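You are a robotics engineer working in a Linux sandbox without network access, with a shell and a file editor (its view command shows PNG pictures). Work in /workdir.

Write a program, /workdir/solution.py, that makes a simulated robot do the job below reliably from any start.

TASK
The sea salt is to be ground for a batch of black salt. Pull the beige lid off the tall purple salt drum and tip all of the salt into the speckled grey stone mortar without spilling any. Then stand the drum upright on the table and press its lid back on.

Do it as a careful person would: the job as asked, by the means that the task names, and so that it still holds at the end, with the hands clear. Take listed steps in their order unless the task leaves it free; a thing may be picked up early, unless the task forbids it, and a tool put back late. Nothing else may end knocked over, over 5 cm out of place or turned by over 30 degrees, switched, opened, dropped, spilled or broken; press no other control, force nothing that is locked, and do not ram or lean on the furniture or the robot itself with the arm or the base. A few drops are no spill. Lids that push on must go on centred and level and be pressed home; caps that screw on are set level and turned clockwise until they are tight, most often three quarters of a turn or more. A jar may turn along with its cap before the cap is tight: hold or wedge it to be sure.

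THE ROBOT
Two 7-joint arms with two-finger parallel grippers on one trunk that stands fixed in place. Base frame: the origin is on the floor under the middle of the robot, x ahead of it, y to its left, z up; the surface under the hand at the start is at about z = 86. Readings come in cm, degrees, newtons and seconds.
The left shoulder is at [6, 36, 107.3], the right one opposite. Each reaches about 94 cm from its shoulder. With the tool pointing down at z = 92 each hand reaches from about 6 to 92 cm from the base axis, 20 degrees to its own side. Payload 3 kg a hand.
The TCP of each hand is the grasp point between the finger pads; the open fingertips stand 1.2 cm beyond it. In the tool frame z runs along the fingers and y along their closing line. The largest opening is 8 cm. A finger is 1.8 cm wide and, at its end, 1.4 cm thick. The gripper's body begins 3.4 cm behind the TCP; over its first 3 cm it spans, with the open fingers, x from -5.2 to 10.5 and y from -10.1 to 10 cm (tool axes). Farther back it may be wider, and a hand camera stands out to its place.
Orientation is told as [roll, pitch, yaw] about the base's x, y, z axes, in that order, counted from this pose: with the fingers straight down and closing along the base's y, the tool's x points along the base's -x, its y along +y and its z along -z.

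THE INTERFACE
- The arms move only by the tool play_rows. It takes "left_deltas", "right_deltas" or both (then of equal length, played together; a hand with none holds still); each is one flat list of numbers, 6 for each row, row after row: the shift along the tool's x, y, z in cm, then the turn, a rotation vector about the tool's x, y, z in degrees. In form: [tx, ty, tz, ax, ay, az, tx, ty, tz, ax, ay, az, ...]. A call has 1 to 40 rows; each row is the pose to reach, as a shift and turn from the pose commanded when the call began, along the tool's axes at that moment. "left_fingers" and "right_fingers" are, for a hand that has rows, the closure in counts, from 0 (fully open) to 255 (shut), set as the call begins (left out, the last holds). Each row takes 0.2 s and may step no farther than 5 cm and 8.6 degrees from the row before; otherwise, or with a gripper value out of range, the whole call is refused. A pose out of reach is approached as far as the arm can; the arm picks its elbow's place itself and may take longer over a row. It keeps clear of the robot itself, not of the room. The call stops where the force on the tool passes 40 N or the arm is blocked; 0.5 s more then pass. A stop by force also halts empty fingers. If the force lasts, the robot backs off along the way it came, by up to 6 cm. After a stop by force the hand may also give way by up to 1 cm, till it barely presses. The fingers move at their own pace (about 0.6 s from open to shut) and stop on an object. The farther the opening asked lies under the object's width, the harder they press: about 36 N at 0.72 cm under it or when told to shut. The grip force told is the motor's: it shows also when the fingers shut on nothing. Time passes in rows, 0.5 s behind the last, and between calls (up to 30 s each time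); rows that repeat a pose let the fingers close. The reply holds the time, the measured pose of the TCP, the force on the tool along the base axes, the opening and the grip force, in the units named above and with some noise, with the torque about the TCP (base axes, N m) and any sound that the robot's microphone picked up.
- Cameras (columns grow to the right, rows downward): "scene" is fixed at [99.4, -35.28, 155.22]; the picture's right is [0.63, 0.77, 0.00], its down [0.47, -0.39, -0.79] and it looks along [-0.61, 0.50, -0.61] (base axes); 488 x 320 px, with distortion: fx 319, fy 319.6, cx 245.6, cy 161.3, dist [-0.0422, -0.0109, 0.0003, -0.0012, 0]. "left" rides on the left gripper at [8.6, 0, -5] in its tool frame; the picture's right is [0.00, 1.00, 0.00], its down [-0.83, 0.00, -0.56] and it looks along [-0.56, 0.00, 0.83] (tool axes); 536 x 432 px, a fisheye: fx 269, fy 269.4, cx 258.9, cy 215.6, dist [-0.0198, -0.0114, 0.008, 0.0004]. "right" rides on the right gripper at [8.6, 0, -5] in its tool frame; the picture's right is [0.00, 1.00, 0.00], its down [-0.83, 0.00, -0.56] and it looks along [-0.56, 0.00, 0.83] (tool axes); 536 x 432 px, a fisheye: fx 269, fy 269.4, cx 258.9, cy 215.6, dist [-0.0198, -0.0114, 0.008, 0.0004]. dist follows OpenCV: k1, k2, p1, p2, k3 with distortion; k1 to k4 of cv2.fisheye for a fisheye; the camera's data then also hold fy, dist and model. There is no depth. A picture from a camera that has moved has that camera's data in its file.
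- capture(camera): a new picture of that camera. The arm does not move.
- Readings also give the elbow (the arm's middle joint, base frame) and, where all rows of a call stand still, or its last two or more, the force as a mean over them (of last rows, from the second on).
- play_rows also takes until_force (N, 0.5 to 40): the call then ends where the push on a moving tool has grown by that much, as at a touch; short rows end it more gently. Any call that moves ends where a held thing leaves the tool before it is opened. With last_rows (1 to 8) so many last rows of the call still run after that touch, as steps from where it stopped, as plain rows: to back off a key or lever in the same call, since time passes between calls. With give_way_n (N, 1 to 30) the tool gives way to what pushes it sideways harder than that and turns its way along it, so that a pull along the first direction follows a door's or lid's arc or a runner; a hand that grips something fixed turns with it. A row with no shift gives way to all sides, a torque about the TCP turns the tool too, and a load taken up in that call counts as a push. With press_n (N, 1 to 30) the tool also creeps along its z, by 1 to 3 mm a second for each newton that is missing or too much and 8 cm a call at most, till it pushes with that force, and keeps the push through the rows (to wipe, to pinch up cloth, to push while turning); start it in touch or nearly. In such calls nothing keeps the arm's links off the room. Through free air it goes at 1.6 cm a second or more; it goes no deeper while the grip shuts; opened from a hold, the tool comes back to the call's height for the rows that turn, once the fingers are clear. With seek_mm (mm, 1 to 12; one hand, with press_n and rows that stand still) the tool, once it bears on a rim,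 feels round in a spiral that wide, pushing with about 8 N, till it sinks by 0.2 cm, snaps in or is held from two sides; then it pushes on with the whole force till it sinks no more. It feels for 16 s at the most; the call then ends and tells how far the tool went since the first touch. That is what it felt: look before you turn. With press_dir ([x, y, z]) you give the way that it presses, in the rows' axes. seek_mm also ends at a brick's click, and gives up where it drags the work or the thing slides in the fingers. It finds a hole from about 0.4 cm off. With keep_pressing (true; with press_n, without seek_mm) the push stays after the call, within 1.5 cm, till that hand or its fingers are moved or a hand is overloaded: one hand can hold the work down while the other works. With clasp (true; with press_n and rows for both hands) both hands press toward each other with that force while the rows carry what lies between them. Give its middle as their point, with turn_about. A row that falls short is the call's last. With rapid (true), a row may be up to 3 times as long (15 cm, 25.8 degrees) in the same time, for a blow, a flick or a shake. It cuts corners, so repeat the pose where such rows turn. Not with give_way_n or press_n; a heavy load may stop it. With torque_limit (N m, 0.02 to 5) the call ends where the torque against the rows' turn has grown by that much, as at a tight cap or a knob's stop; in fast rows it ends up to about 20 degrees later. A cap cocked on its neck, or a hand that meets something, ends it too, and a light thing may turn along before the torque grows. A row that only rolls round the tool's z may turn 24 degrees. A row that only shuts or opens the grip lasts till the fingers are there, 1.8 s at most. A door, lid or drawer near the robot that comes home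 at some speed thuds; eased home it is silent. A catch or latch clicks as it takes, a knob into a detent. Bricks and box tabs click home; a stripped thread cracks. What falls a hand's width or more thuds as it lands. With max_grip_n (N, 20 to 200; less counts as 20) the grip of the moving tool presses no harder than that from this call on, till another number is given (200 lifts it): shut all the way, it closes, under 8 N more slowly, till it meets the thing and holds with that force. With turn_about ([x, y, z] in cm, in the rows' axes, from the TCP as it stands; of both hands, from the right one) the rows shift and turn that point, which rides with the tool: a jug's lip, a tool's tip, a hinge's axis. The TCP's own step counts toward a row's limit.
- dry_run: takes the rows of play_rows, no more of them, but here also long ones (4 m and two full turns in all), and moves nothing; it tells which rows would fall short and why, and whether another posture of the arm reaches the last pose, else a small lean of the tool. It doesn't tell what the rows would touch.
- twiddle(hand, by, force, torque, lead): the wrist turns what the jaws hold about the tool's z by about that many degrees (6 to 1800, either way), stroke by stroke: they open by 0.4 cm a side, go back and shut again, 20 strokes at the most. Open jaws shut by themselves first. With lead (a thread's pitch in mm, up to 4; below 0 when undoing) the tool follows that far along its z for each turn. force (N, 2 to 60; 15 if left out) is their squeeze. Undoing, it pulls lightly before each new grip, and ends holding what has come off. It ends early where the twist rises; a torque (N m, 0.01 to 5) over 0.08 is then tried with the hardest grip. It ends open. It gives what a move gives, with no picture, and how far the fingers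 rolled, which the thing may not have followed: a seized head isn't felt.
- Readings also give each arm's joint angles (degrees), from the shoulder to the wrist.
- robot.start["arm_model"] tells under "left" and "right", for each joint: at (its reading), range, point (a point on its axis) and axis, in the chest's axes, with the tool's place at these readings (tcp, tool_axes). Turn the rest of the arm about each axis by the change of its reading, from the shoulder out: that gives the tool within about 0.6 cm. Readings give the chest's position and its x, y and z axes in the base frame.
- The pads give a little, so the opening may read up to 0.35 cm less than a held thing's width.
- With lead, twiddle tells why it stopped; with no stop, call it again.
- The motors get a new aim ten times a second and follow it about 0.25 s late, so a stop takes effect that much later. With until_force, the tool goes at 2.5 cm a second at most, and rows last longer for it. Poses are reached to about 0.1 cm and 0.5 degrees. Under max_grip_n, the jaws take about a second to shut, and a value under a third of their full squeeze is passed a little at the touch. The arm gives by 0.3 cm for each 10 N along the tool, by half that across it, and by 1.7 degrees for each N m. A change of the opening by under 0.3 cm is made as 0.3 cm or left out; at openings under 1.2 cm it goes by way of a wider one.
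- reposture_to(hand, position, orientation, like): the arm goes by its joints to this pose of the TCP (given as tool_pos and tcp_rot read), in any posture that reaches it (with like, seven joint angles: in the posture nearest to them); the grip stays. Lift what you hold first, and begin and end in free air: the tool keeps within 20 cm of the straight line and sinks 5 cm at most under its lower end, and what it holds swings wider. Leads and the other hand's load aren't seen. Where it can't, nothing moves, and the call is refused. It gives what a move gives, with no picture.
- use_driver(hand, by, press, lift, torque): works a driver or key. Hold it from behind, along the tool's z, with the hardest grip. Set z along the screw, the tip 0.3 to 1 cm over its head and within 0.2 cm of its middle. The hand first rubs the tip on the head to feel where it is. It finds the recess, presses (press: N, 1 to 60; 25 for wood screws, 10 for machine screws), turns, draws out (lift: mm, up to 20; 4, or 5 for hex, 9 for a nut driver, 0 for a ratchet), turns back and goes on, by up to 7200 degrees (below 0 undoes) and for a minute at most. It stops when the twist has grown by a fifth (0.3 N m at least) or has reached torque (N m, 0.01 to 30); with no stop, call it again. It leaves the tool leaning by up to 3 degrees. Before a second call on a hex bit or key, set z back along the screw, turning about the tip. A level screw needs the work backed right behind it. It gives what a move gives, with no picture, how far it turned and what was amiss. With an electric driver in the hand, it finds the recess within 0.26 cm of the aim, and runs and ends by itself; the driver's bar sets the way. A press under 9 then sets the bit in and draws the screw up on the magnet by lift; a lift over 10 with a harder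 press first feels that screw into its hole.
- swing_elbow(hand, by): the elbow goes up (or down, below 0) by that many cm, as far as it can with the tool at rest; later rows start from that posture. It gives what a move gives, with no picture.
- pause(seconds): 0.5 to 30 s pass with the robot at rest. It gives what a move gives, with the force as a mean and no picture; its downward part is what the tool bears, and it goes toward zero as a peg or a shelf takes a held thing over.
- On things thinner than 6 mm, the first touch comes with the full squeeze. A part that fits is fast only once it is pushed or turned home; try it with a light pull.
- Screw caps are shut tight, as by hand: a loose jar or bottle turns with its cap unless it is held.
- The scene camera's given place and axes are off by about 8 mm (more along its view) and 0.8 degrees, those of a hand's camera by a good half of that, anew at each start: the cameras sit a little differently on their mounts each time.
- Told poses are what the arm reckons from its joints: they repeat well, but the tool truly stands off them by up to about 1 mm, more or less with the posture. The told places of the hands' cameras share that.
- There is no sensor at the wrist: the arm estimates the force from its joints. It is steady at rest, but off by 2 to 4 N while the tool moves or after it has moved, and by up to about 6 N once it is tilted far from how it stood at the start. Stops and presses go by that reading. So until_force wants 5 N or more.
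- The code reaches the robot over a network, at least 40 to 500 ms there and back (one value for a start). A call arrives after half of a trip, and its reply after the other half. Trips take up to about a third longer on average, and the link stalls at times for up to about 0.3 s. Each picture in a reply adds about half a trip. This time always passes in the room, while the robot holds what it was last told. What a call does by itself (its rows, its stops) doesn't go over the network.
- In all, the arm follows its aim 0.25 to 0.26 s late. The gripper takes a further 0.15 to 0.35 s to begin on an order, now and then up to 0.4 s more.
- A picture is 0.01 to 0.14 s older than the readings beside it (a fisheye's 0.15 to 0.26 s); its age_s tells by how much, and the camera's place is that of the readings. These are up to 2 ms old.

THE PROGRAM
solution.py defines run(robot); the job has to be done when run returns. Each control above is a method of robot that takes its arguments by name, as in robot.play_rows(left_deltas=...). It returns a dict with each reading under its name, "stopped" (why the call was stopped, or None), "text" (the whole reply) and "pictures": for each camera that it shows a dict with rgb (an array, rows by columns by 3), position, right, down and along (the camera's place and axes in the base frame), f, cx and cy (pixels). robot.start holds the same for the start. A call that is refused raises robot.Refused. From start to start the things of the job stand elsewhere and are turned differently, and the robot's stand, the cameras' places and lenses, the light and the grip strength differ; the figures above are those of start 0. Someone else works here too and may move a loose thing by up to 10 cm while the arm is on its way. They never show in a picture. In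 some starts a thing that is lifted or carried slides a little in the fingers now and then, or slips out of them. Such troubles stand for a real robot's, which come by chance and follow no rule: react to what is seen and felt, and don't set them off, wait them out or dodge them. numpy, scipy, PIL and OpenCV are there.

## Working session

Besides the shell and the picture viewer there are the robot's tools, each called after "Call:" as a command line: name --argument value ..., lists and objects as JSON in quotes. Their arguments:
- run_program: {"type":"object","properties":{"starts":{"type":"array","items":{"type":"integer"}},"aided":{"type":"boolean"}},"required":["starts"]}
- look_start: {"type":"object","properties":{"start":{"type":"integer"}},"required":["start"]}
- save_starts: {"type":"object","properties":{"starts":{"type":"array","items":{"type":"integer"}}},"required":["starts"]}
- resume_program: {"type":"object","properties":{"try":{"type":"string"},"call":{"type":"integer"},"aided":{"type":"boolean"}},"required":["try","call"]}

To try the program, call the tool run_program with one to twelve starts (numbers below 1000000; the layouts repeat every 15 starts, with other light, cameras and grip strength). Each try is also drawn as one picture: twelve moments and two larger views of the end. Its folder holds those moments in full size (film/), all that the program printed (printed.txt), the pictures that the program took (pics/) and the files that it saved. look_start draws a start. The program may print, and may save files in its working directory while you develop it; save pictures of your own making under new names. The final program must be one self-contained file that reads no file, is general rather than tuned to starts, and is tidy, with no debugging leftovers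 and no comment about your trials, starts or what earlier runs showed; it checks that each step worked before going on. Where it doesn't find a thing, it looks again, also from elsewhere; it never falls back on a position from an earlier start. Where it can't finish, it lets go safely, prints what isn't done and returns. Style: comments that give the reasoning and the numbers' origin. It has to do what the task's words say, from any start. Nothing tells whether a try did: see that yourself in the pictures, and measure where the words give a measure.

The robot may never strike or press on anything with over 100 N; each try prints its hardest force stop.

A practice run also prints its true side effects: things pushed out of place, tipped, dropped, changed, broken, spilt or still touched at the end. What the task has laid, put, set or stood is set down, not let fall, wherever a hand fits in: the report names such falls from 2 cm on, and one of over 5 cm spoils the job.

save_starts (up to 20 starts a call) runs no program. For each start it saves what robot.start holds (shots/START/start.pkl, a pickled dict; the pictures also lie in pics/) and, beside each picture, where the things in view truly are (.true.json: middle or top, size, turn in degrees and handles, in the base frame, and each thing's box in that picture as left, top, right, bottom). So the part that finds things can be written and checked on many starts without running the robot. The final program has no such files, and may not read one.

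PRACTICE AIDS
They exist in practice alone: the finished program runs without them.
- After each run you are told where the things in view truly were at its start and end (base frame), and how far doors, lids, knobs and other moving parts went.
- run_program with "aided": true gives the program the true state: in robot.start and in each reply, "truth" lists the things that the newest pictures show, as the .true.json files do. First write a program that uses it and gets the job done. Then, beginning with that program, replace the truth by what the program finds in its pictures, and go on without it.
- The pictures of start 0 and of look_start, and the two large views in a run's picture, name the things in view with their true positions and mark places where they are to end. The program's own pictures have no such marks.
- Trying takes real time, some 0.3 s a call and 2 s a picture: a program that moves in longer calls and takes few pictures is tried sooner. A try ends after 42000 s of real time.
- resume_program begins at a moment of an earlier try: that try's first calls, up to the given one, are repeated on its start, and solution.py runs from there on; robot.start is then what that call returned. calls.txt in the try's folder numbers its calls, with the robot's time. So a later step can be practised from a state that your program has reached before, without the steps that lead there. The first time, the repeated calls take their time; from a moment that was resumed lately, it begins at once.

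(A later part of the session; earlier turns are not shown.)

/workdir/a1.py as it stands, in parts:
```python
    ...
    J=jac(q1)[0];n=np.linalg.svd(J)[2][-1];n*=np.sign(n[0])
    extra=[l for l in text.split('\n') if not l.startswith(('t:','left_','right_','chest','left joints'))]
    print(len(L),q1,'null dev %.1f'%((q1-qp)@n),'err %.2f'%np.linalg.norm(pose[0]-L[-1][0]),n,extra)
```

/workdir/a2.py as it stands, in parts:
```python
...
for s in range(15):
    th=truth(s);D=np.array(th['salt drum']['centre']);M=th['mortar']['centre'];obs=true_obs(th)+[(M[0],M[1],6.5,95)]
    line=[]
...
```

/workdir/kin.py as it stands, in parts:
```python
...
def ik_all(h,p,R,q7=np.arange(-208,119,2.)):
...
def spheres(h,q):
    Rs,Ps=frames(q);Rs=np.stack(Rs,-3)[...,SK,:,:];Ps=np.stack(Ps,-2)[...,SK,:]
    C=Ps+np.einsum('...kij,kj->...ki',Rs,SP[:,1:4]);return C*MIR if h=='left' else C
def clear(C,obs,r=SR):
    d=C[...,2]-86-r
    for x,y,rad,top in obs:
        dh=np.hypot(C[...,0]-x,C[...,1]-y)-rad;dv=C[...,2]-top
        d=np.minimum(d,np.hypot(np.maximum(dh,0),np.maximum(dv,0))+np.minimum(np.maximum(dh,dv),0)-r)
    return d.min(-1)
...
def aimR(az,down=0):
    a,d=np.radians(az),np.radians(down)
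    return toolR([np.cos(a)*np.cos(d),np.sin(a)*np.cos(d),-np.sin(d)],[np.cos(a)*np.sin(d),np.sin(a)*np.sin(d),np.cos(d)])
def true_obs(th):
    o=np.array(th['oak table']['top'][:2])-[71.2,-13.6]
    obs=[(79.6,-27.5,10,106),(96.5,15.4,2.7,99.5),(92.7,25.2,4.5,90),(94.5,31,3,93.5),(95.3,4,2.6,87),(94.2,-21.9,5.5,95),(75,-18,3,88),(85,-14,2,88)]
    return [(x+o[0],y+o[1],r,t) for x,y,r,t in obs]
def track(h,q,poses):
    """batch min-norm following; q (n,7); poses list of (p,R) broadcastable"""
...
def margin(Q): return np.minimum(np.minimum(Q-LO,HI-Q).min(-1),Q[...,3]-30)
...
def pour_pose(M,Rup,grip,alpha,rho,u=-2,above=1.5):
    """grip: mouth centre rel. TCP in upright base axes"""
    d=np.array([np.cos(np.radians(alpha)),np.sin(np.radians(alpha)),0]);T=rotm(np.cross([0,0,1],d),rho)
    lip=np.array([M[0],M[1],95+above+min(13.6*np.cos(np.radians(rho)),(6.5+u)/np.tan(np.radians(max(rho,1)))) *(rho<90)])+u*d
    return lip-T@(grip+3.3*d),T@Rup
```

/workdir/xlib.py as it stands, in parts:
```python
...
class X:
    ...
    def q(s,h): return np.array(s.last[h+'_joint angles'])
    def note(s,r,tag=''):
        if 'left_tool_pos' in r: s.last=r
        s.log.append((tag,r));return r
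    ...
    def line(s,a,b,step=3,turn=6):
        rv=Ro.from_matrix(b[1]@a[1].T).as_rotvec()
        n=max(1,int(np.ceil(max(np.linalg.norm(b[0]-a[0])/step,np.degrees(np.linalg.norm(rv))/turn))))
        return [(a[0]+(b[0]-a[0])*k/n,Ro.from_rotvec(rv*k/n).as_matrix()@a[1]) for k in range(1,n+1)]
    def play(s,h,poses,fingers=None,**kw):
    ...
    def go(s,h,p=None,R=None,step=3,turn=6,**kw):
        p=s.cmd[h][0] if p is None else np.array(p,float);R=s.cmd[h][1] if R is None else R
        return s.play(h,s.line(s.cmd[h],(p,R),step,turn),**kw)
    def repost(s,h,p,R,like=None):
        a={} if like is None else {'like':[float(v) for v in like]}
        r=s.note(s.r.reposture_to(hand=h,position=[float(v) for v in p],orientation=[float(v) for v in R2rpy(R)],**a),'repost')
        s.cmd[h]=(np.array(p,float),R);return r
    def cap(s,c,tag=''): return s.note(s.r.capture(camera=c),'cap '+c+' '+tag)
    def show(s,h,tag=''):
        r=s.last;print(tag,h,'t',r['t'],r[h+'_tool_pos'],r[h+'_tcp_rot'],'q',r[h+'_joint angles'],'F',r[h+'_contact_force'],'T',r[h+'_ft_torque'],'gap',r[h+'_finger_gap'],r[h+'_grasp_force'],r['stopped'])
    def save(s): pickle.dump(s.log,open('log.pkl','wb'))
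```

```bash
cd /workdir; cat > e3.py <<'E'
def run(robot):
    x=X(robot);th={t['name']:t for t in robot.start['truth']}
    def tr(tag):
        r=x.cap('scene',tag)
        for t in r.get('truth',[]):
            if 'salt' in t['name'] or 'mortar' in t['name']: print('    T',tag,{k:v for k,v in t.items() if k not in('box','size')})
    def extra(r): print('   ',[l for l in r['text'].split('\n') if not l.startswith(('t:','left_','right_','chest','left joints','right joints'))])
    try:
        D=np.array(th['salt drum']['centre']);M=th['mortar']['centre'];obs=true_obs(th)+[(M[0],M[1],6.5,95)]
        az=-65;R=aimR(az);p=np.r_[D[:2],94]-.4*R[:,2];grip=np.array([0,0,5.6])+.4*R[:,2]
        up=np.array([0,0,1.])
        Q=ik_all('left',p-6*R[:,2]+12*up,R);Q=Q[margin(Q)>10]
        P=[pour_pose(M,R,grip,az-30,r) for r in range(0,141,5)]
        path=x.line((p-6*R[:,2]+12*up,R),(p-6*R[:,2],R))+x.line((p-6*R[:,2],R),(p,R))+x.line((p,R),(p+11*up,R))+x.line((p+11*up,R),P[0])+P
        T=track('left',Q,path);m=margin(T).min(1);c=clear(spheres('left',T),obs).min(1);sc=np.where(c>1,m,-1)-.1*np.abs(Q-x.q('left')).max(1);i=sc.argmax()
        print(Q[i],m[i],c[i])
        x.repost('left',p-6*R[:,2]+12*up,R,Q[i]);x.show('left');x.cap('left','hover')
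        x.go('left',p-6*R[:,2]);x.show('left');x.cap('left','pre');tr('pre')
        x.go('left',p,step=1.5);x.show('left');x.cap('left','in');tr('in')
        r=x.play('left',[x.cmd['left']]*6,fingers=255,max_grip_n=20);x.show('left','grip20');extra(r)
        r=x.play('left',[x.cmd['left']]*6,fingers=255,max_grip_n=200);x.show('left','grip');extra(r);x.cap('left','grip');tr('grip')
        Rr=aimR(az+180,55);pr=np.r_[D[:2],99.6]-.3*Rr[:,2]
        Q=ik_all('right',pr-10*Rr[:,2],Rr);Q=Q[margin(Q)>15];i=np.abs(Q-x.q('right')).sum(1).argmin();print(Q[i])
        x.repost('right',pr-10*Rr[:,2]+5*up,Rr,Q[i]);x.show('right');x.cap('right','hover')
        x.go('right',pr+4*up);x.show('right');x.cap('right','above');x.cap('left','above')
        x.go('right',pr,step=1);x.show('right');x.cap('right','on');x.cap('left','on')
        r=x.play('right',[x.cmd['right']]*6,fingers=255);x.show('right','grip');x.show('left');extra(r);x.cap('right','grip');x.cap('left','lidgrip');tr('lidgrip')
        for k in range(1,9):
            r=x.play('right',[(pr+up*.3*k,Rr)]*3);x.show('right','pull');x.show('left');extra(r)
        x.cap('right','off');x.cap('left','off');tr('off')
        x.go('right',pr+2.4*up-10*aimR(az+180)[:,2]);x.cap('right','away');x.cap('left','away');tr('away')
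    finally: x.save()
E
cat xlib.py kin.py e3.py > solution.py
```

```text
(no output)
```

Call:
run_program --starts '[9]' --aided true

```text
start 9: the program ran to its end; ended at 31 s after 39 calls; force stops 0; side effects: salt drum is still touched; salt drum/cap is still touched; picture: runs/004_start9/film.png
truly, at the start (base frame, cm): salt drum middle [66.7, 11.0, 92.8], turned -172.0 degrees; mortar middle [78.3, 39.2, 90.5], turned -33.0 degrees; oak table top [81.2, -8.6, 86.0], turned -89.0 degrees; salt drum lid middle [66.7, 11.0, 99.6], turned -172.0 degrees
truly, at the end (base frame, cm): salt drum middle [66.7, 11.0, 92.8], turned -172.0 degrees; mortar middle [78.3, 39.2, 90.5], turned -33.0 degrees; oak table top [81.2, -8.6, 86.0], turned -89.0 degrees; salt drum lid middle [70.9, 1.9, 102.0], turned -172.0 degrees; cauldron handle middle [85.5, -18.8, 99.3], turned to -0.0 degrees (shut 0.0, open 207.0); tablespoon middle [90.3, -11.3, 86.9], turned -158.0 degrees; cauldron lid middle [89.6, -22.5, 104.0], turned -78.0 degrees; iron cauldron middle [89.6, -22.5, 94.3], turned -132.0 degrees; grinder cap middle [105.3, 9.0, 86.5], turned -90.0 degrees; charcoal tub lid middle [104.2, -16.9, 94.3], turned -112.0 degrees; charcoal tub middle [104.2, -16.9, 90.2], turned -112.0 degrees; pepper grinder middle [106.5, 20.4, 91.0], turned -102.0 degrees; glass ramekin middle [102.7, 30.2, 87.9], turned -90.0 degrees; teaspoon middle [103.9, 33.8, 89.7], turned -106.0 degrees
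truly, parts that move: cauldron handle turns from 0 (shut) to 207 (open) degrees: -0 at the start, -0 to -0 on the way, -0 at the end; grinder head turns from 0 (shut) to 360 (open) degrees: 0 at the start, 0 to 0 on the way, 0 at the end
, 120.5, 116.8, 69.3, 23.3] F [-4.2, -1.3, 11.5] T [-0.12, 0.15, -0.01] gap 6.38 28.3 None
    []
pull right t 24.2 [66.8, 10.87, 101.1] [0.1, 35.0, -64.8] q [24.4, 43.4, 8.9, 68.0, 31.0, 68.3, 84.0] F [-0.1, 1.4, 0.3] T [-0.32, 0.06, -0.12] gap 6.93 29.9 None
 left t 24.2 [66.53, 11.38, 93.96] [-139.6, 90.0, -24.6] q [-4.1, 29.8, 13.8, 120.5, 116.7, 68.9, 23.3] F [-2.0, -2.3, -0.5] T [0.11, 0.17, 0.08] gap 6.38 28.7 None
    ['heard: pop']
pull right t 25.4 [66.81, 10.84, 101.32] [0.0, 34.9, -64.8] q [24.4, 43.3, 8.9, 67.9, 31.0, 68.6, 84.1] F [-0.2, 1.0, -0.8] T [-0.18, 0.06, -0.33] gap 6.93 29.9 None
 left t 25.4 [66.54, 11.39, 93.97] [-132.3, 90.0, -17.3] q [-4.1, 29.8, 13.8, 120.5, 116.7, 68.9, 23.3] F [-2.0, -2.2, -0.7] T [0.11, 0.16, 0.08] gap 6.38 29.0 None
    []
pull right t 26.6 [66.79, 10.87, 101.65] [0.0, 34.9, -64.8] q [24.4, 43.2, 8.9, 67.7, 31.0, 68.9, 84.3] F [-0.2, 0.6, -1.1] T [-0.19, 0.02, -0.33] gap 6.93 29.9 None
 left t 26.6 [66.54, 11.39, 93.97] [-132.9, 90.0, -17.9] q [-4.1, 29.8, 13.8, 120.5, 116.7, 68.9, 23.3] F [-2.0, -2.2, -0.7] T [0.1, 0.17, 0.07] gap 6.38 28.5 None
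    []
pull right t 27.7 [66.79, 10.86, 101.97] [0.0, 34.9, -64.8] q [24.4, 43.0, 8.9, 67.4, 30.9, 69.2, 84.5] F [-0.4, 0.9, -1.2] T [-0.24, -0.08, -0.23] gap 6.93 29.4 None
 left t 27.7 [66.54, 11.39, 93.97] [-133.2, 90.0, -18.2] q [-4.1, 29.8, 13.8, 120.5, 116.7, 68.9, 23.3] F [-2.0, -2.2, -0.7] T [0.1, 0.17, 0.08] gap 6.38 28.5 None
    []
pull right t 29.0 [66.79, 10.84, 102.23] [0.0, 34.9, -64.8] q [24.4, 42.9, 8.9, 67.2, 30.9, 69.4, 84.7] F [-0.4, 0.6, -1.5] T [-0.2, -0.05, -0.17] gap 6.93 29.0 None
 left t 29.0 [66.54, 11.39, 93.97] [-132.5, 90.0, -17.5] q [-4.1, 29.8, 13.8, 120.5, 116.7, 68.9, 23.3] F [-2.0, -2.2, -0.7] T [0.09, 0.16, 0.08] gap 6.38 29.0 None
    []
    T off {'name': 'salt drum', 'centre': [66.7, 11.0, 92.8], 'yaw': -172.0, 'tilt': 0, 'foot_top_z': [86.0, 99.6]}
    T off {'name': 'mortar', 'centre': [78.3, 39.2, 90.5], 'yaw': -33.0, 'tilt': 0, 'foot_top_z': [86.0, 95.0]}
    T off {'name': 'salt drum lid', 'centre': [66.7, 11.0, 102.0], 'yaw': -172.0, 'tilt': 0, 'foot_top_z': [101.6, 102.3]}
    T away {'name': 'salt drum', 'centre': [66.7, 11.0, 92.8], 'yaw': -172.0, 'tilt': 0, 'foot_top_z': [86.0, 99.6]}
    T away {'name': 'mortar', 'centre': [78.3, 39.2, 90.5], 'yaw': -33.0, 'tilt': 0, 'foot_top_z': [86.0, 95.0]}
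    T away {'name': 'salt drum lid', 'centre': [70.9, 1.9, 102.0], 'yaw': -172.0, 'tilt': 0, 'foot_top_z': [101.6, 102.4]}
```

```bash
cd /workdir; cut -c1-230 runs/004_start9/printed.txt | sed 's/q \[[^]]*\]//' | grep -v mortar| head -48; ls runs/004_start9/pics | grep png | tr '\n' ' '; cat > mont.py <<'E'
import sys,cv2,numpy as np
def mont(files,cols,out='v.png',w=536):
    ims=[]
    for f in files:
        im=cv2.imread(f);h=int(w*432/536);o=np.zeros((h,w,3),np.uint8);k=min(w/im.shape[1],h/im.shape[0]);im=cv2.resize(im,None,fx=k,fy=k,interpolation=cv2.INTER_AREA if k<1 else cv2.INTER_CUBIC)[:h,:w]
        o[:im.shape[0],:im.shape[1]]=im;cv2.putText(o,'/'.join(f.split('/')[-3::2])[:-4],(2,14),0,.45,(0,0,255),1);ims.append(o)
    while len(ims)%cols:ims.append(ims[0]*0)
    cv2.imwrite(out,np.vstack([np.hstack(ims[i:i+cols]) for i in range(0,len(ims),cols)]))
if __name__=='__main__': mont(sys.argv[3:],int(sys.argv[1]),w=int(sys.argv[2]))
E
python3 mont.py 4 480 $(ls runs/004_start9/pics/*.png | grep -v 000_ | grep -v scene)
```

```text
[ -9.63916374  10.02662408  13.5138129  129.89179921 111.34432956
  70.25055156  36.        ] 36.114507429078714 1.6922191168053584
solution.py:144: UserWarning: Gimbal lock detected. Setting third angle to zero since it is not possible to uniquely determine all angles.
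  x.repost('left',p-6*R[:,2]+12*up,R,Q[i]);x.show('left');x.cap('left','hover')
 left t 3.5 [64.01, 16.78, 106.02] [-165.6, 90.0, -50.6]  F [-2.2, -2.6, 2.3] T [0.21, 0.23, 0.14] gap 8.0 0.0 None
 left t 5.0 [64.04, 16.74, 94.05] [-139.2, 89.7, -24.3]  F [-3.3, -5.1, 1.5] T [0.18, 0.22, 0.31] gap 8.0 0.2 None
    T pre {'name': 'salt drum', 'centre': [66.7, 11.0, 92.8], 'yaw': -172.0, 'tilt': 0, 'foot_top_z': [86.0, 99.6]}
    T pre {'name': 'salt drum lid', 'centre': [66.7, 11.0, 99.6], 'yaw': -172.0, 'tilt': 0, 'foot_top_z': [99.2, 99.9]}
 left t 6.6 [66.51, 11.34, 93.96] [-145.2, 90.0, -30.2]  F [-2.1, -2.0, 0.6] T [0.13, 0.29, -0.03] gap 8.0 0.0 None
    T in {'name': 'salt drum', 'centre': [66.7, 11.0, 92.8], 'yaw': -172.0, 'tilt': 0, 'foot_top_z': [86.0, 99.6]}
    T in {'name': 'salt drum lid', 'centre': [66.7, 11.0, 99.6], 'yaw': -172.0, 'tilt': 0, 'foot_top_z': [99.2, 99.9]}
grip20 left t 9.5 [66.51, 11.36, 93.98] [-135.1, 90.0, -20.1]  F [-2.1, -2.2, 1.1] T [0.17, 0.27, -0.02] gap 6.44 17.6 None
    []
grip left t 11.2 [66.5, 11.36, 93.98] [-130.9, 90.0, -15.8]  F [-2.3, -2.0, 0.7] T [0.1, 0.29, 0.0] gap 6.38 29.1 None
    []
    T grip {'name': 'salt drum', 'centre': [66.7, 11.0, 92.8], 'yaw': -172.0, 'tilt': 0, 'foot_top_z': [86.0, 99.6]}
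    T grip {'name': 'salt drum lid', 'centre': [66.7, 11.0, 99.6], 'yaw': -172.0, 'tilt': 0, 'foot_top_z': [99.2, 99.9]}
[21.9041894  40.75553038  5.22655564 62.00260684 32.27744693 78.76247347
 84.        ]
 right t 13.8 [69.16, 5.66, 113.05] [0.1, 34.9, -64.8]  F [-0.6, 0.2, 0.3] T [-0.32, -0.24, 0.0] gap 8.0 0.1 None
 right t 15.3 [66.72, 10.85, 103.88] [0.1, 35.0, -64.8]  F [-0.7, 1.0, 0.7] T [-0.25, -0.05, -0.14] gap 8.0 0.1 None
 right t 16.9 [66.77, 10.87, 99.84] [0.1, 35.0, -64.8]  F [-0.6, 1.5, 1.7] T [-0.35, -0.02, -0.06] gap 8.0 0.1 None
grip right t 19.1 [66.76, 10.86, 99.84] [0.0, 34.9, -64.8]  F [-0.7, 1.4, 1.5] T [-0.34, -0.03, -0.05] gap 6.93 29.8 None
 left t 19.1 [66.51, 11.37, 93.98] [-135.2, 90.0, -20.1]  F [-2.4, -2.1, 0.5] T [0.12, 0.24, 0.0] gap 6.38 28.6 None
    []
    T lidgrip {'name': 'salt drum', 'centre': [66.7, 11.0, 92.8], 'yaw': -172.0, 'tilt': 0, 'foot_top_z': [86.0, 99.6]}
    T lidgrip {'name': 'salt drum lid', 'centre': [66.7, 11.0, 99.6], 'yaw': -172.0, 'tilt': 0, 'foot_top_z': [99.2, 99.9]}
pull right t 20.7 [66.78, 10.84, 100.01] [0.1, 34.8, -64.8]  F [0.2, 0.7, -3.8] T [-0.29, -0.06, -0.17] gap 6.93 30.2 None
 left t 20.7 [66.56, 11.35, 94.12] [-148.4, 89.8, -33.4]  F [-3.0, -2.1, 3.7] T [0.05, 0.2, -0.04] gap 6.38 28.9 None
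    []
pull right t 21.8 [66.78, 10.85, 100.18] [0.1, 34.8, -64.8]  F [0.9, 0.2, -8.1] T [-0.31, -0.07, -0.24] gap 6.93 29.6 None
 left t 21.8 [66.56, 11.37, 94.3] [-152.4, 89.6, -37.4]  F [-3.6, -2.1, 7.4] T [-0.04, 0.14, 0.0] gap 6.38 28.7 None
    []
pull right t 23.0 [66.81, 10.88, 100.37] [0.1, 34.8, -64.8]  F [1.4, -0.4, -12.5] T [-0.25, -0.07, -0.26] gap 6.93 30.3 None
 left t 23.0 [66.61, 11.36, 94.48] [-156.2, 89.3, -41.1]  F [-4.2, -1.3, 11.5] T [-0.12, 0.15, -0.01] gap 6.38 28.3 None
    []
pull right t 24.2 [66.8, 10.87, 101.1] [0.1, 35.0, -64.8]  F [-0.1, 1.4, 0.3] T [-0.32, 0.06, -0.12] gap 6.93 29.9 None
 left t 24.2 [66.53, 11.38, 93.96] [-139.6, 90.0, -24.6]  F [-2.0, -2.3, -0.5] T [0.11, 0.17, 0.08] gap 6.38 28.7 None
    ['heard: pop']
pull right t 25.4 [66.81, 10.84, 101.32] [0.0, 34.9, -64.8]  F [-0.2, 1.0, -0.8] T [-0.18, 0.06, -0.33] gap 6.93 29.9 None
 left t 25.4 [66.54, 11.39, 93.97] [-132.3, 90.0, -17.3]  F [-2.0, -2.2, -0.7] T [0.11, 0.16, 0.08] gap 6.38 29.0 None
    []
pull right t 26.6 [66.79, 10.87, 101.65] [0.0, 34.9, -64.8]  F [-0.2, 0.6, -1.1] T [-0.19, 0.02, -0.33] gap 6.93 29.9 None
 left t 26.6 [66.54, 11.39, 93.97] [-132.9, 90.0, -17.9]  F [-2.0, -2.2, -0.7] T [0.1, 0.17, 0.07] gap 6.38 28.5 None
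    []
pull right t 27.7 [66.79, 10.86, 101.97] [0.0, 34.9, -64.8]  F [-0.4, 0.9, -1.2] T [-0.24, -0.08, -0.23] gap 6.93 29.4 None
 left t 27.7 [66.54, 11.39, 93.97] [-133.2, 90.0, -18.2]  F [-2.0, -2.2, -0.7] T [0.1, 0.17, 0.08] gap 6.38 28.5 None
    []
000_left.png 000_right.png 000_scene.png 002_left.png 004_left.png 006_scene.png 008_left.png 009_scene.png 012_left.png 013_scene.png 015_right.png 017_right.png 018_left.png 021_right.png 022_left.png 024_right.png 025_left.png 026_scene.png 036_right.png 037_left.png 038_scene.png 040_right.png 041_left.png 042_scene.png 
```

View /workdir/v.png

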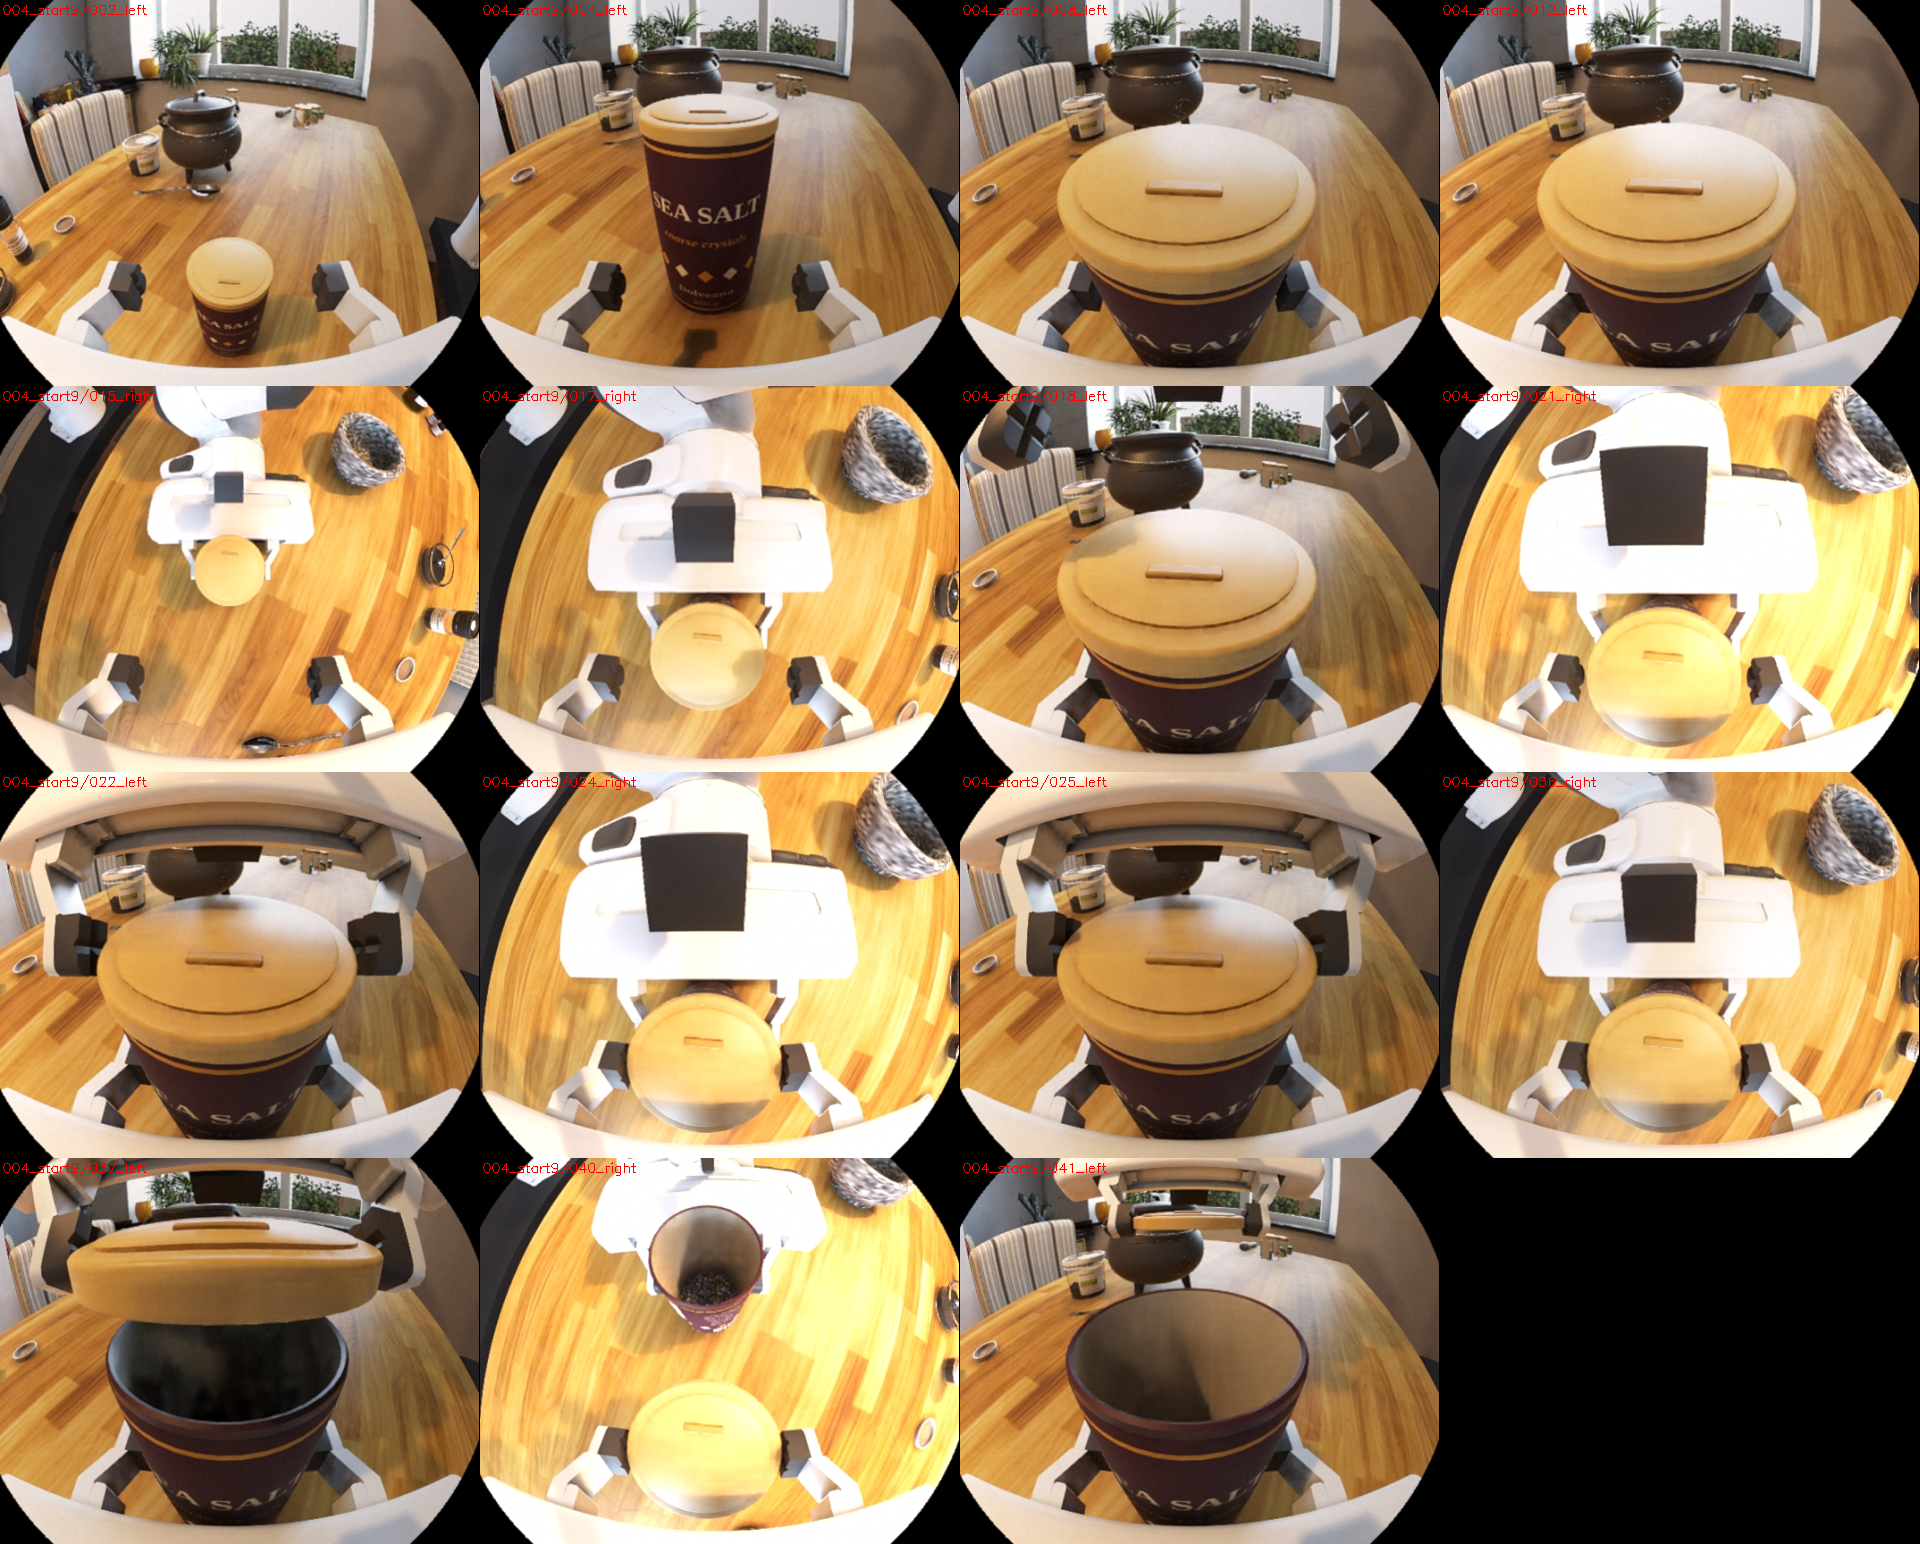

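```bash
cd /workdir; cat > e4.py <<'E'
import warnings;warnings.simplefilter('ignore')
def run(robot):
    x=X(robot)
    if 'left_tool_pos' not in x.last if False else False: pass
E
cat > e4.py <<'E'
import warnings;warnings.simplefilter('ignore')
def run(robot):
    robot.start=robot.pause(seconds=0.5)
    x=X(robot)
    def tr(tag):
        r=x.cap('scene',tag)
        for t in r.get('truth',[]):
            if 'salt' in t['name'] or len(t)>7 and 'mortar' in t['name']: print('    T',tag,{k:v for k,v in t.items() if k not in('box','size')})
    def extra(r):
        l=[l for l in r['text'].split('\n') if not l.startswith(('t:','left_','right_','chest','left joints','right joints'))]
        if l:print('   ',l)
    try:
        D=np.array([66.7,11,92.8]);M=[78.3,39.2]
        az=-65;R=aimR(az);p=np.r_[D[:2],94]-.4*R[:,2];grip=np.array([0,0,5.6])+.4*R[:,2];up=np.array([0,0,1.])
        Rr=aimR(az+180,55);pr=np.r_[D[:2],99.6]-.3*Rr[:,2]
        x.go('right',[70,-2,118],aimR(70,25));x.show('right')
        x.go('left',p+11*up,R);x.show('left');x.note(robot.pause(seconds=1));x.show('left','weigh')
        P=[pour_pose(M,R,grip,az-30,r) for r in range(0,141,2)]
        x.go('left',*P[0]);x.cap('left','over')
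        x.play('left',P[0:31:2]);x.show('left',60);x.cap('left');
        for a in range(30,70,5):
            r=x.play('left',P[a+1:a+6]);extra(r);x.show('left',2*a+10);x.cap('left');
            if a in(45,65):x.cap('right');tr('pour')
        x.note(robot.pause(seconds=2));x.cap('left')
        x.play('left',P[::-3]+[P[0]]);x.cap('left','after')
        x.go('left',p+11*up,R);x.note(robot.pause(seconds=1));x.show('left','weigh')
        x.go('left',p+1*up);r=x.go('left',p-.5*up,step=.3,until_force=6);x.show('left','down');extra(r);tr('down')
        x.go('left',p)
        x.go('right',pr+2.4*up-10*aimR(az+180)[:,2],Rr);x.cap('right','away');x.cap('left','away')
        x.go('right',pr+1.5*up);x.cap('left','over');tr('over')
        for k in range(1,11):
            r=x.play('right',[(pr+up*(1.5-.25*k),Rr)]*3);x.show('right','push');extra(r)
        x.cap('left');tr('pressed')
    finally: x.save()
E
cat xlib.py kin.py e4.py > solution.py
```

```text
(no output)
```

Call:
resume_program --try "004_start9" --call 39 --aided true

```text
start 9: the program ran to its end; ended at 92 s after 56 calls; force stops 0; side effects: salt drum is still touched; salt drum/cap is still touched; picture: runs/005_start9/film.png
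truly, at the start (base frame, cm): salt drum middle [66.7, 11.0, 92.8], turned -172.0 degrees; mortar middle [78.3, 39.2, 90.5], turned -33.0 degrees; oak table top [81.2, -8.6, 86.0], turned -89.0 degrees; salt drum lid middle [66.7, 11.0, 99.6], turned -172.0 degrees
truly, at the end (base frame, cm): salt drum middle [66.7, 11.0, 92.8], turned -172.0 degrees; mortar middle [78.3, 39.2, 90.5], turned -33.0 degrees; oak table top [81.2, -8.6, 86.0], turned -89.0 degrees; salt drum lid middle [66.7, 11.0, 99.6], turned -173.0 degrees; tablespoon middle [90.3, -11.3, 86.9], turned -158.0 degrees; cauldron handle middle [85.5, -18.8, 99.3], turned to -0.0 degrees (shut 0.0, open 207.0); grinder cap middle [105.3, 9.0, 86.5], turned -90.0 degrees; cauldron lid middle [89.6, -22.5, 104.0], turned -78.0 degrees; iron cauldron middle [89.6, -22.5, 94.3], turned -132.0 degrees; pepper grinder middle [106.5, 20.4, 91.0], turned -102.0 degrees; glass ramekin middle [102.7, 30.2, 87.9], turned -90.0 degrees; teaspoon middle [103.9, 33.8, 89.7], turned -106.0 degrees
truly, parts that move: cauldron handle turns from 0 (shut) to 207 (open) degrees: -0 at the start, -0 to -0 on the way, -0 at the end; grinder head turns from 0 (shut) to 360 (open) degrees: 0 at the start, 0 to 0 on the way, 0 at the end
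ed by as much as was asked; the commanded pose now lies on the row's line, as far along as the tool got"]
    T down {'name': 'salt drum', 'centre': [66.7, 11.0, 92.8], 'yaw': -172.0, 'tilt': 0, 'foot_top_z': [86.0, 99.6]}
    T down {'name': 'salt drum lid', 'centre': [70.0, -1.8, 117.8], 'yaw': 145.0, 'tilt': 30, 'foot_top_z': [115.3, 120.3]}
    T over {'name': 'salt drum', 'centre': [66.7, 11.0, 92.8], 'yaw': -172.0, 'tilt': 0, 'foot_top_z': [86.0, 99.6]}
    T over {'name': 'salt drum lid', 'centre': [66.7, 10.9, 101.1], 'yaw': -173.0, 'tilt': 0, 'foot_top_z': [100.7, 101.4]}
push right t 81.3 [66.81, 10.8, 101.04] [0.0, 34.9, -65.5] q [23.6, 43.2, 10.1, 68.7, 30.4, 67.5, 84.7] F [0.7, 1.7, 1.5] T [-0.26, -0.1, 0.03] gap 6.93 29.6 None
push right t 82.5 [66.81, 10.79, 100.83] [0.0, 34.9, -65.5] q [23.6, 43.3, 10.1, 68.9, 30.4, 67.3, 84.6] F [0.2, 1.8, 1.8] T [-0.33, -0.24, 0.07] gap 6.93 29.7 None
push right t 83.7 [66.81, 10.75, 100.56] [0.0, 34.9, -65.5] q [23.6, 43.4, 10.1, 69.0, 30.4, 67.1, 84.4] F [0.4, 1.8, 1.9] T [-0.37, -0.23, 0.08] gap 6.93 29.9 None
push right t 84.9 [66.8, 10.78, 100.34] [0.0, 34.9, -65.5] q [23.6, 43.5, 10.1, 69.2, 30.5, 66.9, 84.3] F [0.3, 1.5, 1.8] T [-0.41, -0.24, 0.05] gap 6.93 29.5 None
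push right t 86.1 [66.81, 10.8, 100.12] [0.0, 34.9, -65.5] q [23.6, 43.6, 10.1, 69.3, 30.5, 66.7, 84.1] F [-0.4, 1.2, 1.3] T [-0.28, -0.23, 0.01] gap 6.93 29.4 None
push right t 87.3 [66.82, 10.79, 99.98] [0.0, 35.1, -65.5] q [23.6, 43.7, 10.1, 69.3, 30.6, 66.5, 84.0] F [-0.6, 1.4, 3.7] T [-0.16, -0.16, 0.01] gap 6.93 29.0 None
push right t 88.4 [66.82, 10.81, 99.97] [0.0, 35.1, -65.5] q [23.6, 43.7, 10.2, 69.3, 30.6, 66.5, 83.9] F [-0.7, 1.4, 6.7] T [-0.16, -0.12, 0.03] gap 6.93 29.3 None
push right t 89.7 [66.83, 10.82, 99.95] [0.2, 35.1, -65.4] q [23.6, 43.7, 10.2, 69.4, 30.7, 66.3, 83.9] F [-0.9, 1.8, 11.1] T [-0.18, -0.12, 0.01] gap 6.93 29.8 None
push right t 90.9 [66.78, 10.82, 99.85] [0.1, 35.2, -65.4] q [23.6, 43.8, 10.2, 69.5, 30.7, 66.3, 83.8] F [-1.4, 2.5, 13.7] T [-0.3, 0.11, 0.01] gap 6.93 29.5 None
    ['heard: snap']
push right t 92.1 [66.78, 10.83, 99.84] [0.1, 35.1, -65.5] q [23.6, 43.8, 10.2, 69.4, 30.7, 66.3, 83.8] F [-1.6, 3.2, 16.9] T [-0.29, 0.02, -0.02] gap 6.93 29.7 None
    T pressed {'name': 'salt drum', 'centre': [66.7, 11.0, 92.8], 'yaw': -172.0, 'tilt': 0, 'foot_top_z': [86.0, 99.6]}
    T pressed {'name': 'salt drum lid', 'centre': [66.7, 11.0, 99.6], 'yaw': -173.0, 'tilt': 0, 'foot_top_z': [99.2, 99.9]}
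```

```bash
cd /workdir; cut -c1-250 runs/005_start9/printed.txt | head -24; python3 mont.py 5 384 $(ls runs/005_start9/pics/*.png | grep -v 000_ |head -20)
```

```text
 right t 34.5 [70.04, -2.02, 117.98] [-0.2, 64.8, -110.2] q [9.4, 13.2, 14.0, 101.4, 75.3, 41.2, 81.4] F [-1.9, 2.5, -1.6] T [-0.12, -0.04, -0.45] gap 6.93 29.7 None
 left t 35.9 [66.52, 11.39, 104.99] [-81.7, 90.0, 33.4] q [-4.7, 15.9, 15.2, 123.3, 115.6, 64.9, 34.3] F [-3.2, -3.3, -1.1] T [0.23, 0.14, 0.15] gap 6.38 28.8 None
weigh left t 37.5 [66.52, 11.39, 104.99] [-130.9, 90.0, -15.9] q [-4.7, 15.9, 15.2, 123.2, 115.6, 65.0, 34.2] F [-3.6, -3.7, -1.3] T [0.19, 0.16, 0.2] gap 6.38 29.1 None
60 left t 44.4 [78.82, 47.92, 99.45] [-29.8, 30.0, 85.0] q [-5.0, 31.0, -12.2, 93.3, 59.1, 50.2, 41.2] F [-2.1, -1.7, -0.9] T [0.08, -0.08, 0.12] gap 6.38 28.2 None
70 left t 46.1 [78.81, 47.67, 99.61] [-30.2, 20.1, 84.9] q [-0.3, 29.2, -14.3, 96.4, 53.4, 41.6, 41.8] F [-1.4, -1.2, 0.5] T [0.09, 0.11, 0.06] gap 6.38 28.3 None
80 left t 47.8 [78.83, 47.37, 100.0] [-30.0, 10.1, 85.2] q [5.3, 28.1, -17.6, 99.3, 45.6, 33.6, 45.2] F [-2.6, -2.0, -1.3] T [0.08, -0.06, 0.08] gap 6.38 28.2 None
90 left t 49.5 [78.81, 46.83, 100.12] [-30.2, 0.1, 85.1] q [11.7, 27.8, -22.1, 102.3, 37.0, 25.9, 49.8] F [-2.2, -0.9, -0.3] T [0.13, -0.04, 0.05] gap 6.38 28.4 None
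100 left t 51.2 [78.66, 46.08, 101.09] [-29.9, -9.8, 84.9] q [20.6, 27.8, -30.0, 105.0, 26.0, 20.7, 57.7] F [-0.8, 0.7, 0.5] T [0.0, 0.15, -0.07] gap 6.38 28.3 None
    T pour {'name': 'salt drum', 'centre': [79.0, 47.3, 100.9], 'yaw': 173.0, 'tilt': 100, 'foot_top_z': [95.9, 106.0]}
    T pour {'name': 'salt drum lid', 'centre': [70.0, -1.8, 117.8], 'yaw': 145.0, 'tilt': 30, 'foot_top_z': [115.3, 120.2]}
110 left t 53.1 [78.64, 45.2, 101.82] [-30.1, -20.0, 85.3] q [32.1, 30.3, -41.4, 107.2, 15.6, 16.7, 66.9] F [0.0, 0.9, -0.9] T [-0.01, 0.14, 0.0] gap 6.38 28.2 None
120 left t 54.8 [78.51, 44.23, 102.43] [-30.2, -30.0, 84.9] q [43.3, 35.0, -53.0, 109.0, 8.3, 13.9, 73.7] F [0.2, 0.7, 0.4] T [0.16, 0.22, -0.17] gap 6.38 28.6 None
130 left t 56.5 [78.48, 43.09, 102.9] [-30.1, -40.0, 84.9] q [52.8, 42.7, -63.2, 109.8, 4.4, 12.7, 79.1] F [-0.6, 1.5, 2.9] T [-0.2, 0.25, -0.15] gap 6.35 27.7 None
140 left t 58.2 [78.4, 41.97, 103.18] [-30.1, -50.0, 84.9] q [59.7, 52.0, -70.9, 110.4, 2.3, 12.2, 83.4] F [-0.4, 1.8, 1.5] T [0.05, 0.29, -0.05] gap 6.35 27.5 None
    T pour {'name': 'salt drum', 'centre': [78.7, 43.0, 103.8], 'yaw': 165.0, 'tilt': 140, 'foot_top_z': [96.1, 111.6]}
    T pour {'name': 'salt drum lid', 'centre': [70.0, -1.8, 117.8], 'yaw': 145.0, 'tilt': 30, 'foot_top_z': [115.3, 120.3]}
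weigh left t 71.7 [66.55, 11.4, 104.95] [-51.0, 90.0, 64.0] q [-7.8, 16.2, 18.5, 123.1, 115.0, 64.2, 34.0] F [-2.8, -2.4, -0.2] T [0.22, 0.1, 0.16] gap 6.35 27.7 None
  stopped: stopped in row 5 (left hand): the force on the tool changed by as much as was asked; the commanded pose now lies on the row's line, as far along as the tool got
down left t 74.9 [66.55, 11.34, 93.98] [-75.4, 90.0, 39.6] q [-7.2, 30.3, 17.1, 120.3, 115.6, 67.5, 22.8] F [-2.5, -3.2, 1.2] T [0.25, 0.12, 0.27] gap 6.35 27.3 stopped in row 5 (left hand): the force on the tool changed by as much as was asked; the 
    ["stopped in row 5 (left hand): the force on the tool changed by as much as was asked; the commanded pose now lies on the row's line, as far along as the tool got"]
    T down {'name': 'salt drum', 'centre': [66.7, 11.0, 92.8], 'yaw': -172.0, 'tilt': 0, 'foot_top_z': [86.0, 99.6]}
    T down {'name': 'salt drum lid', 'centre': [70.0, -1.8, 117.8], 'yaw': 145.0, 'tilt': 30, 'foot_top_z': [115.3, 120.3]}
    T over {'name': 'salt drum', 'centre': [66.7, 11.0, 92.8], 'yaw': -172.0, 'tilt': 0, 'foot_top_z': [86.0, 99.6]}
    T over {'name': 'salt drum lid', 'centre': [66.7, 10.9, 101.1], 'yaw': -173.0, 'tilt': 0, 'foot_top_z': [100.7, 101.4]}
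```

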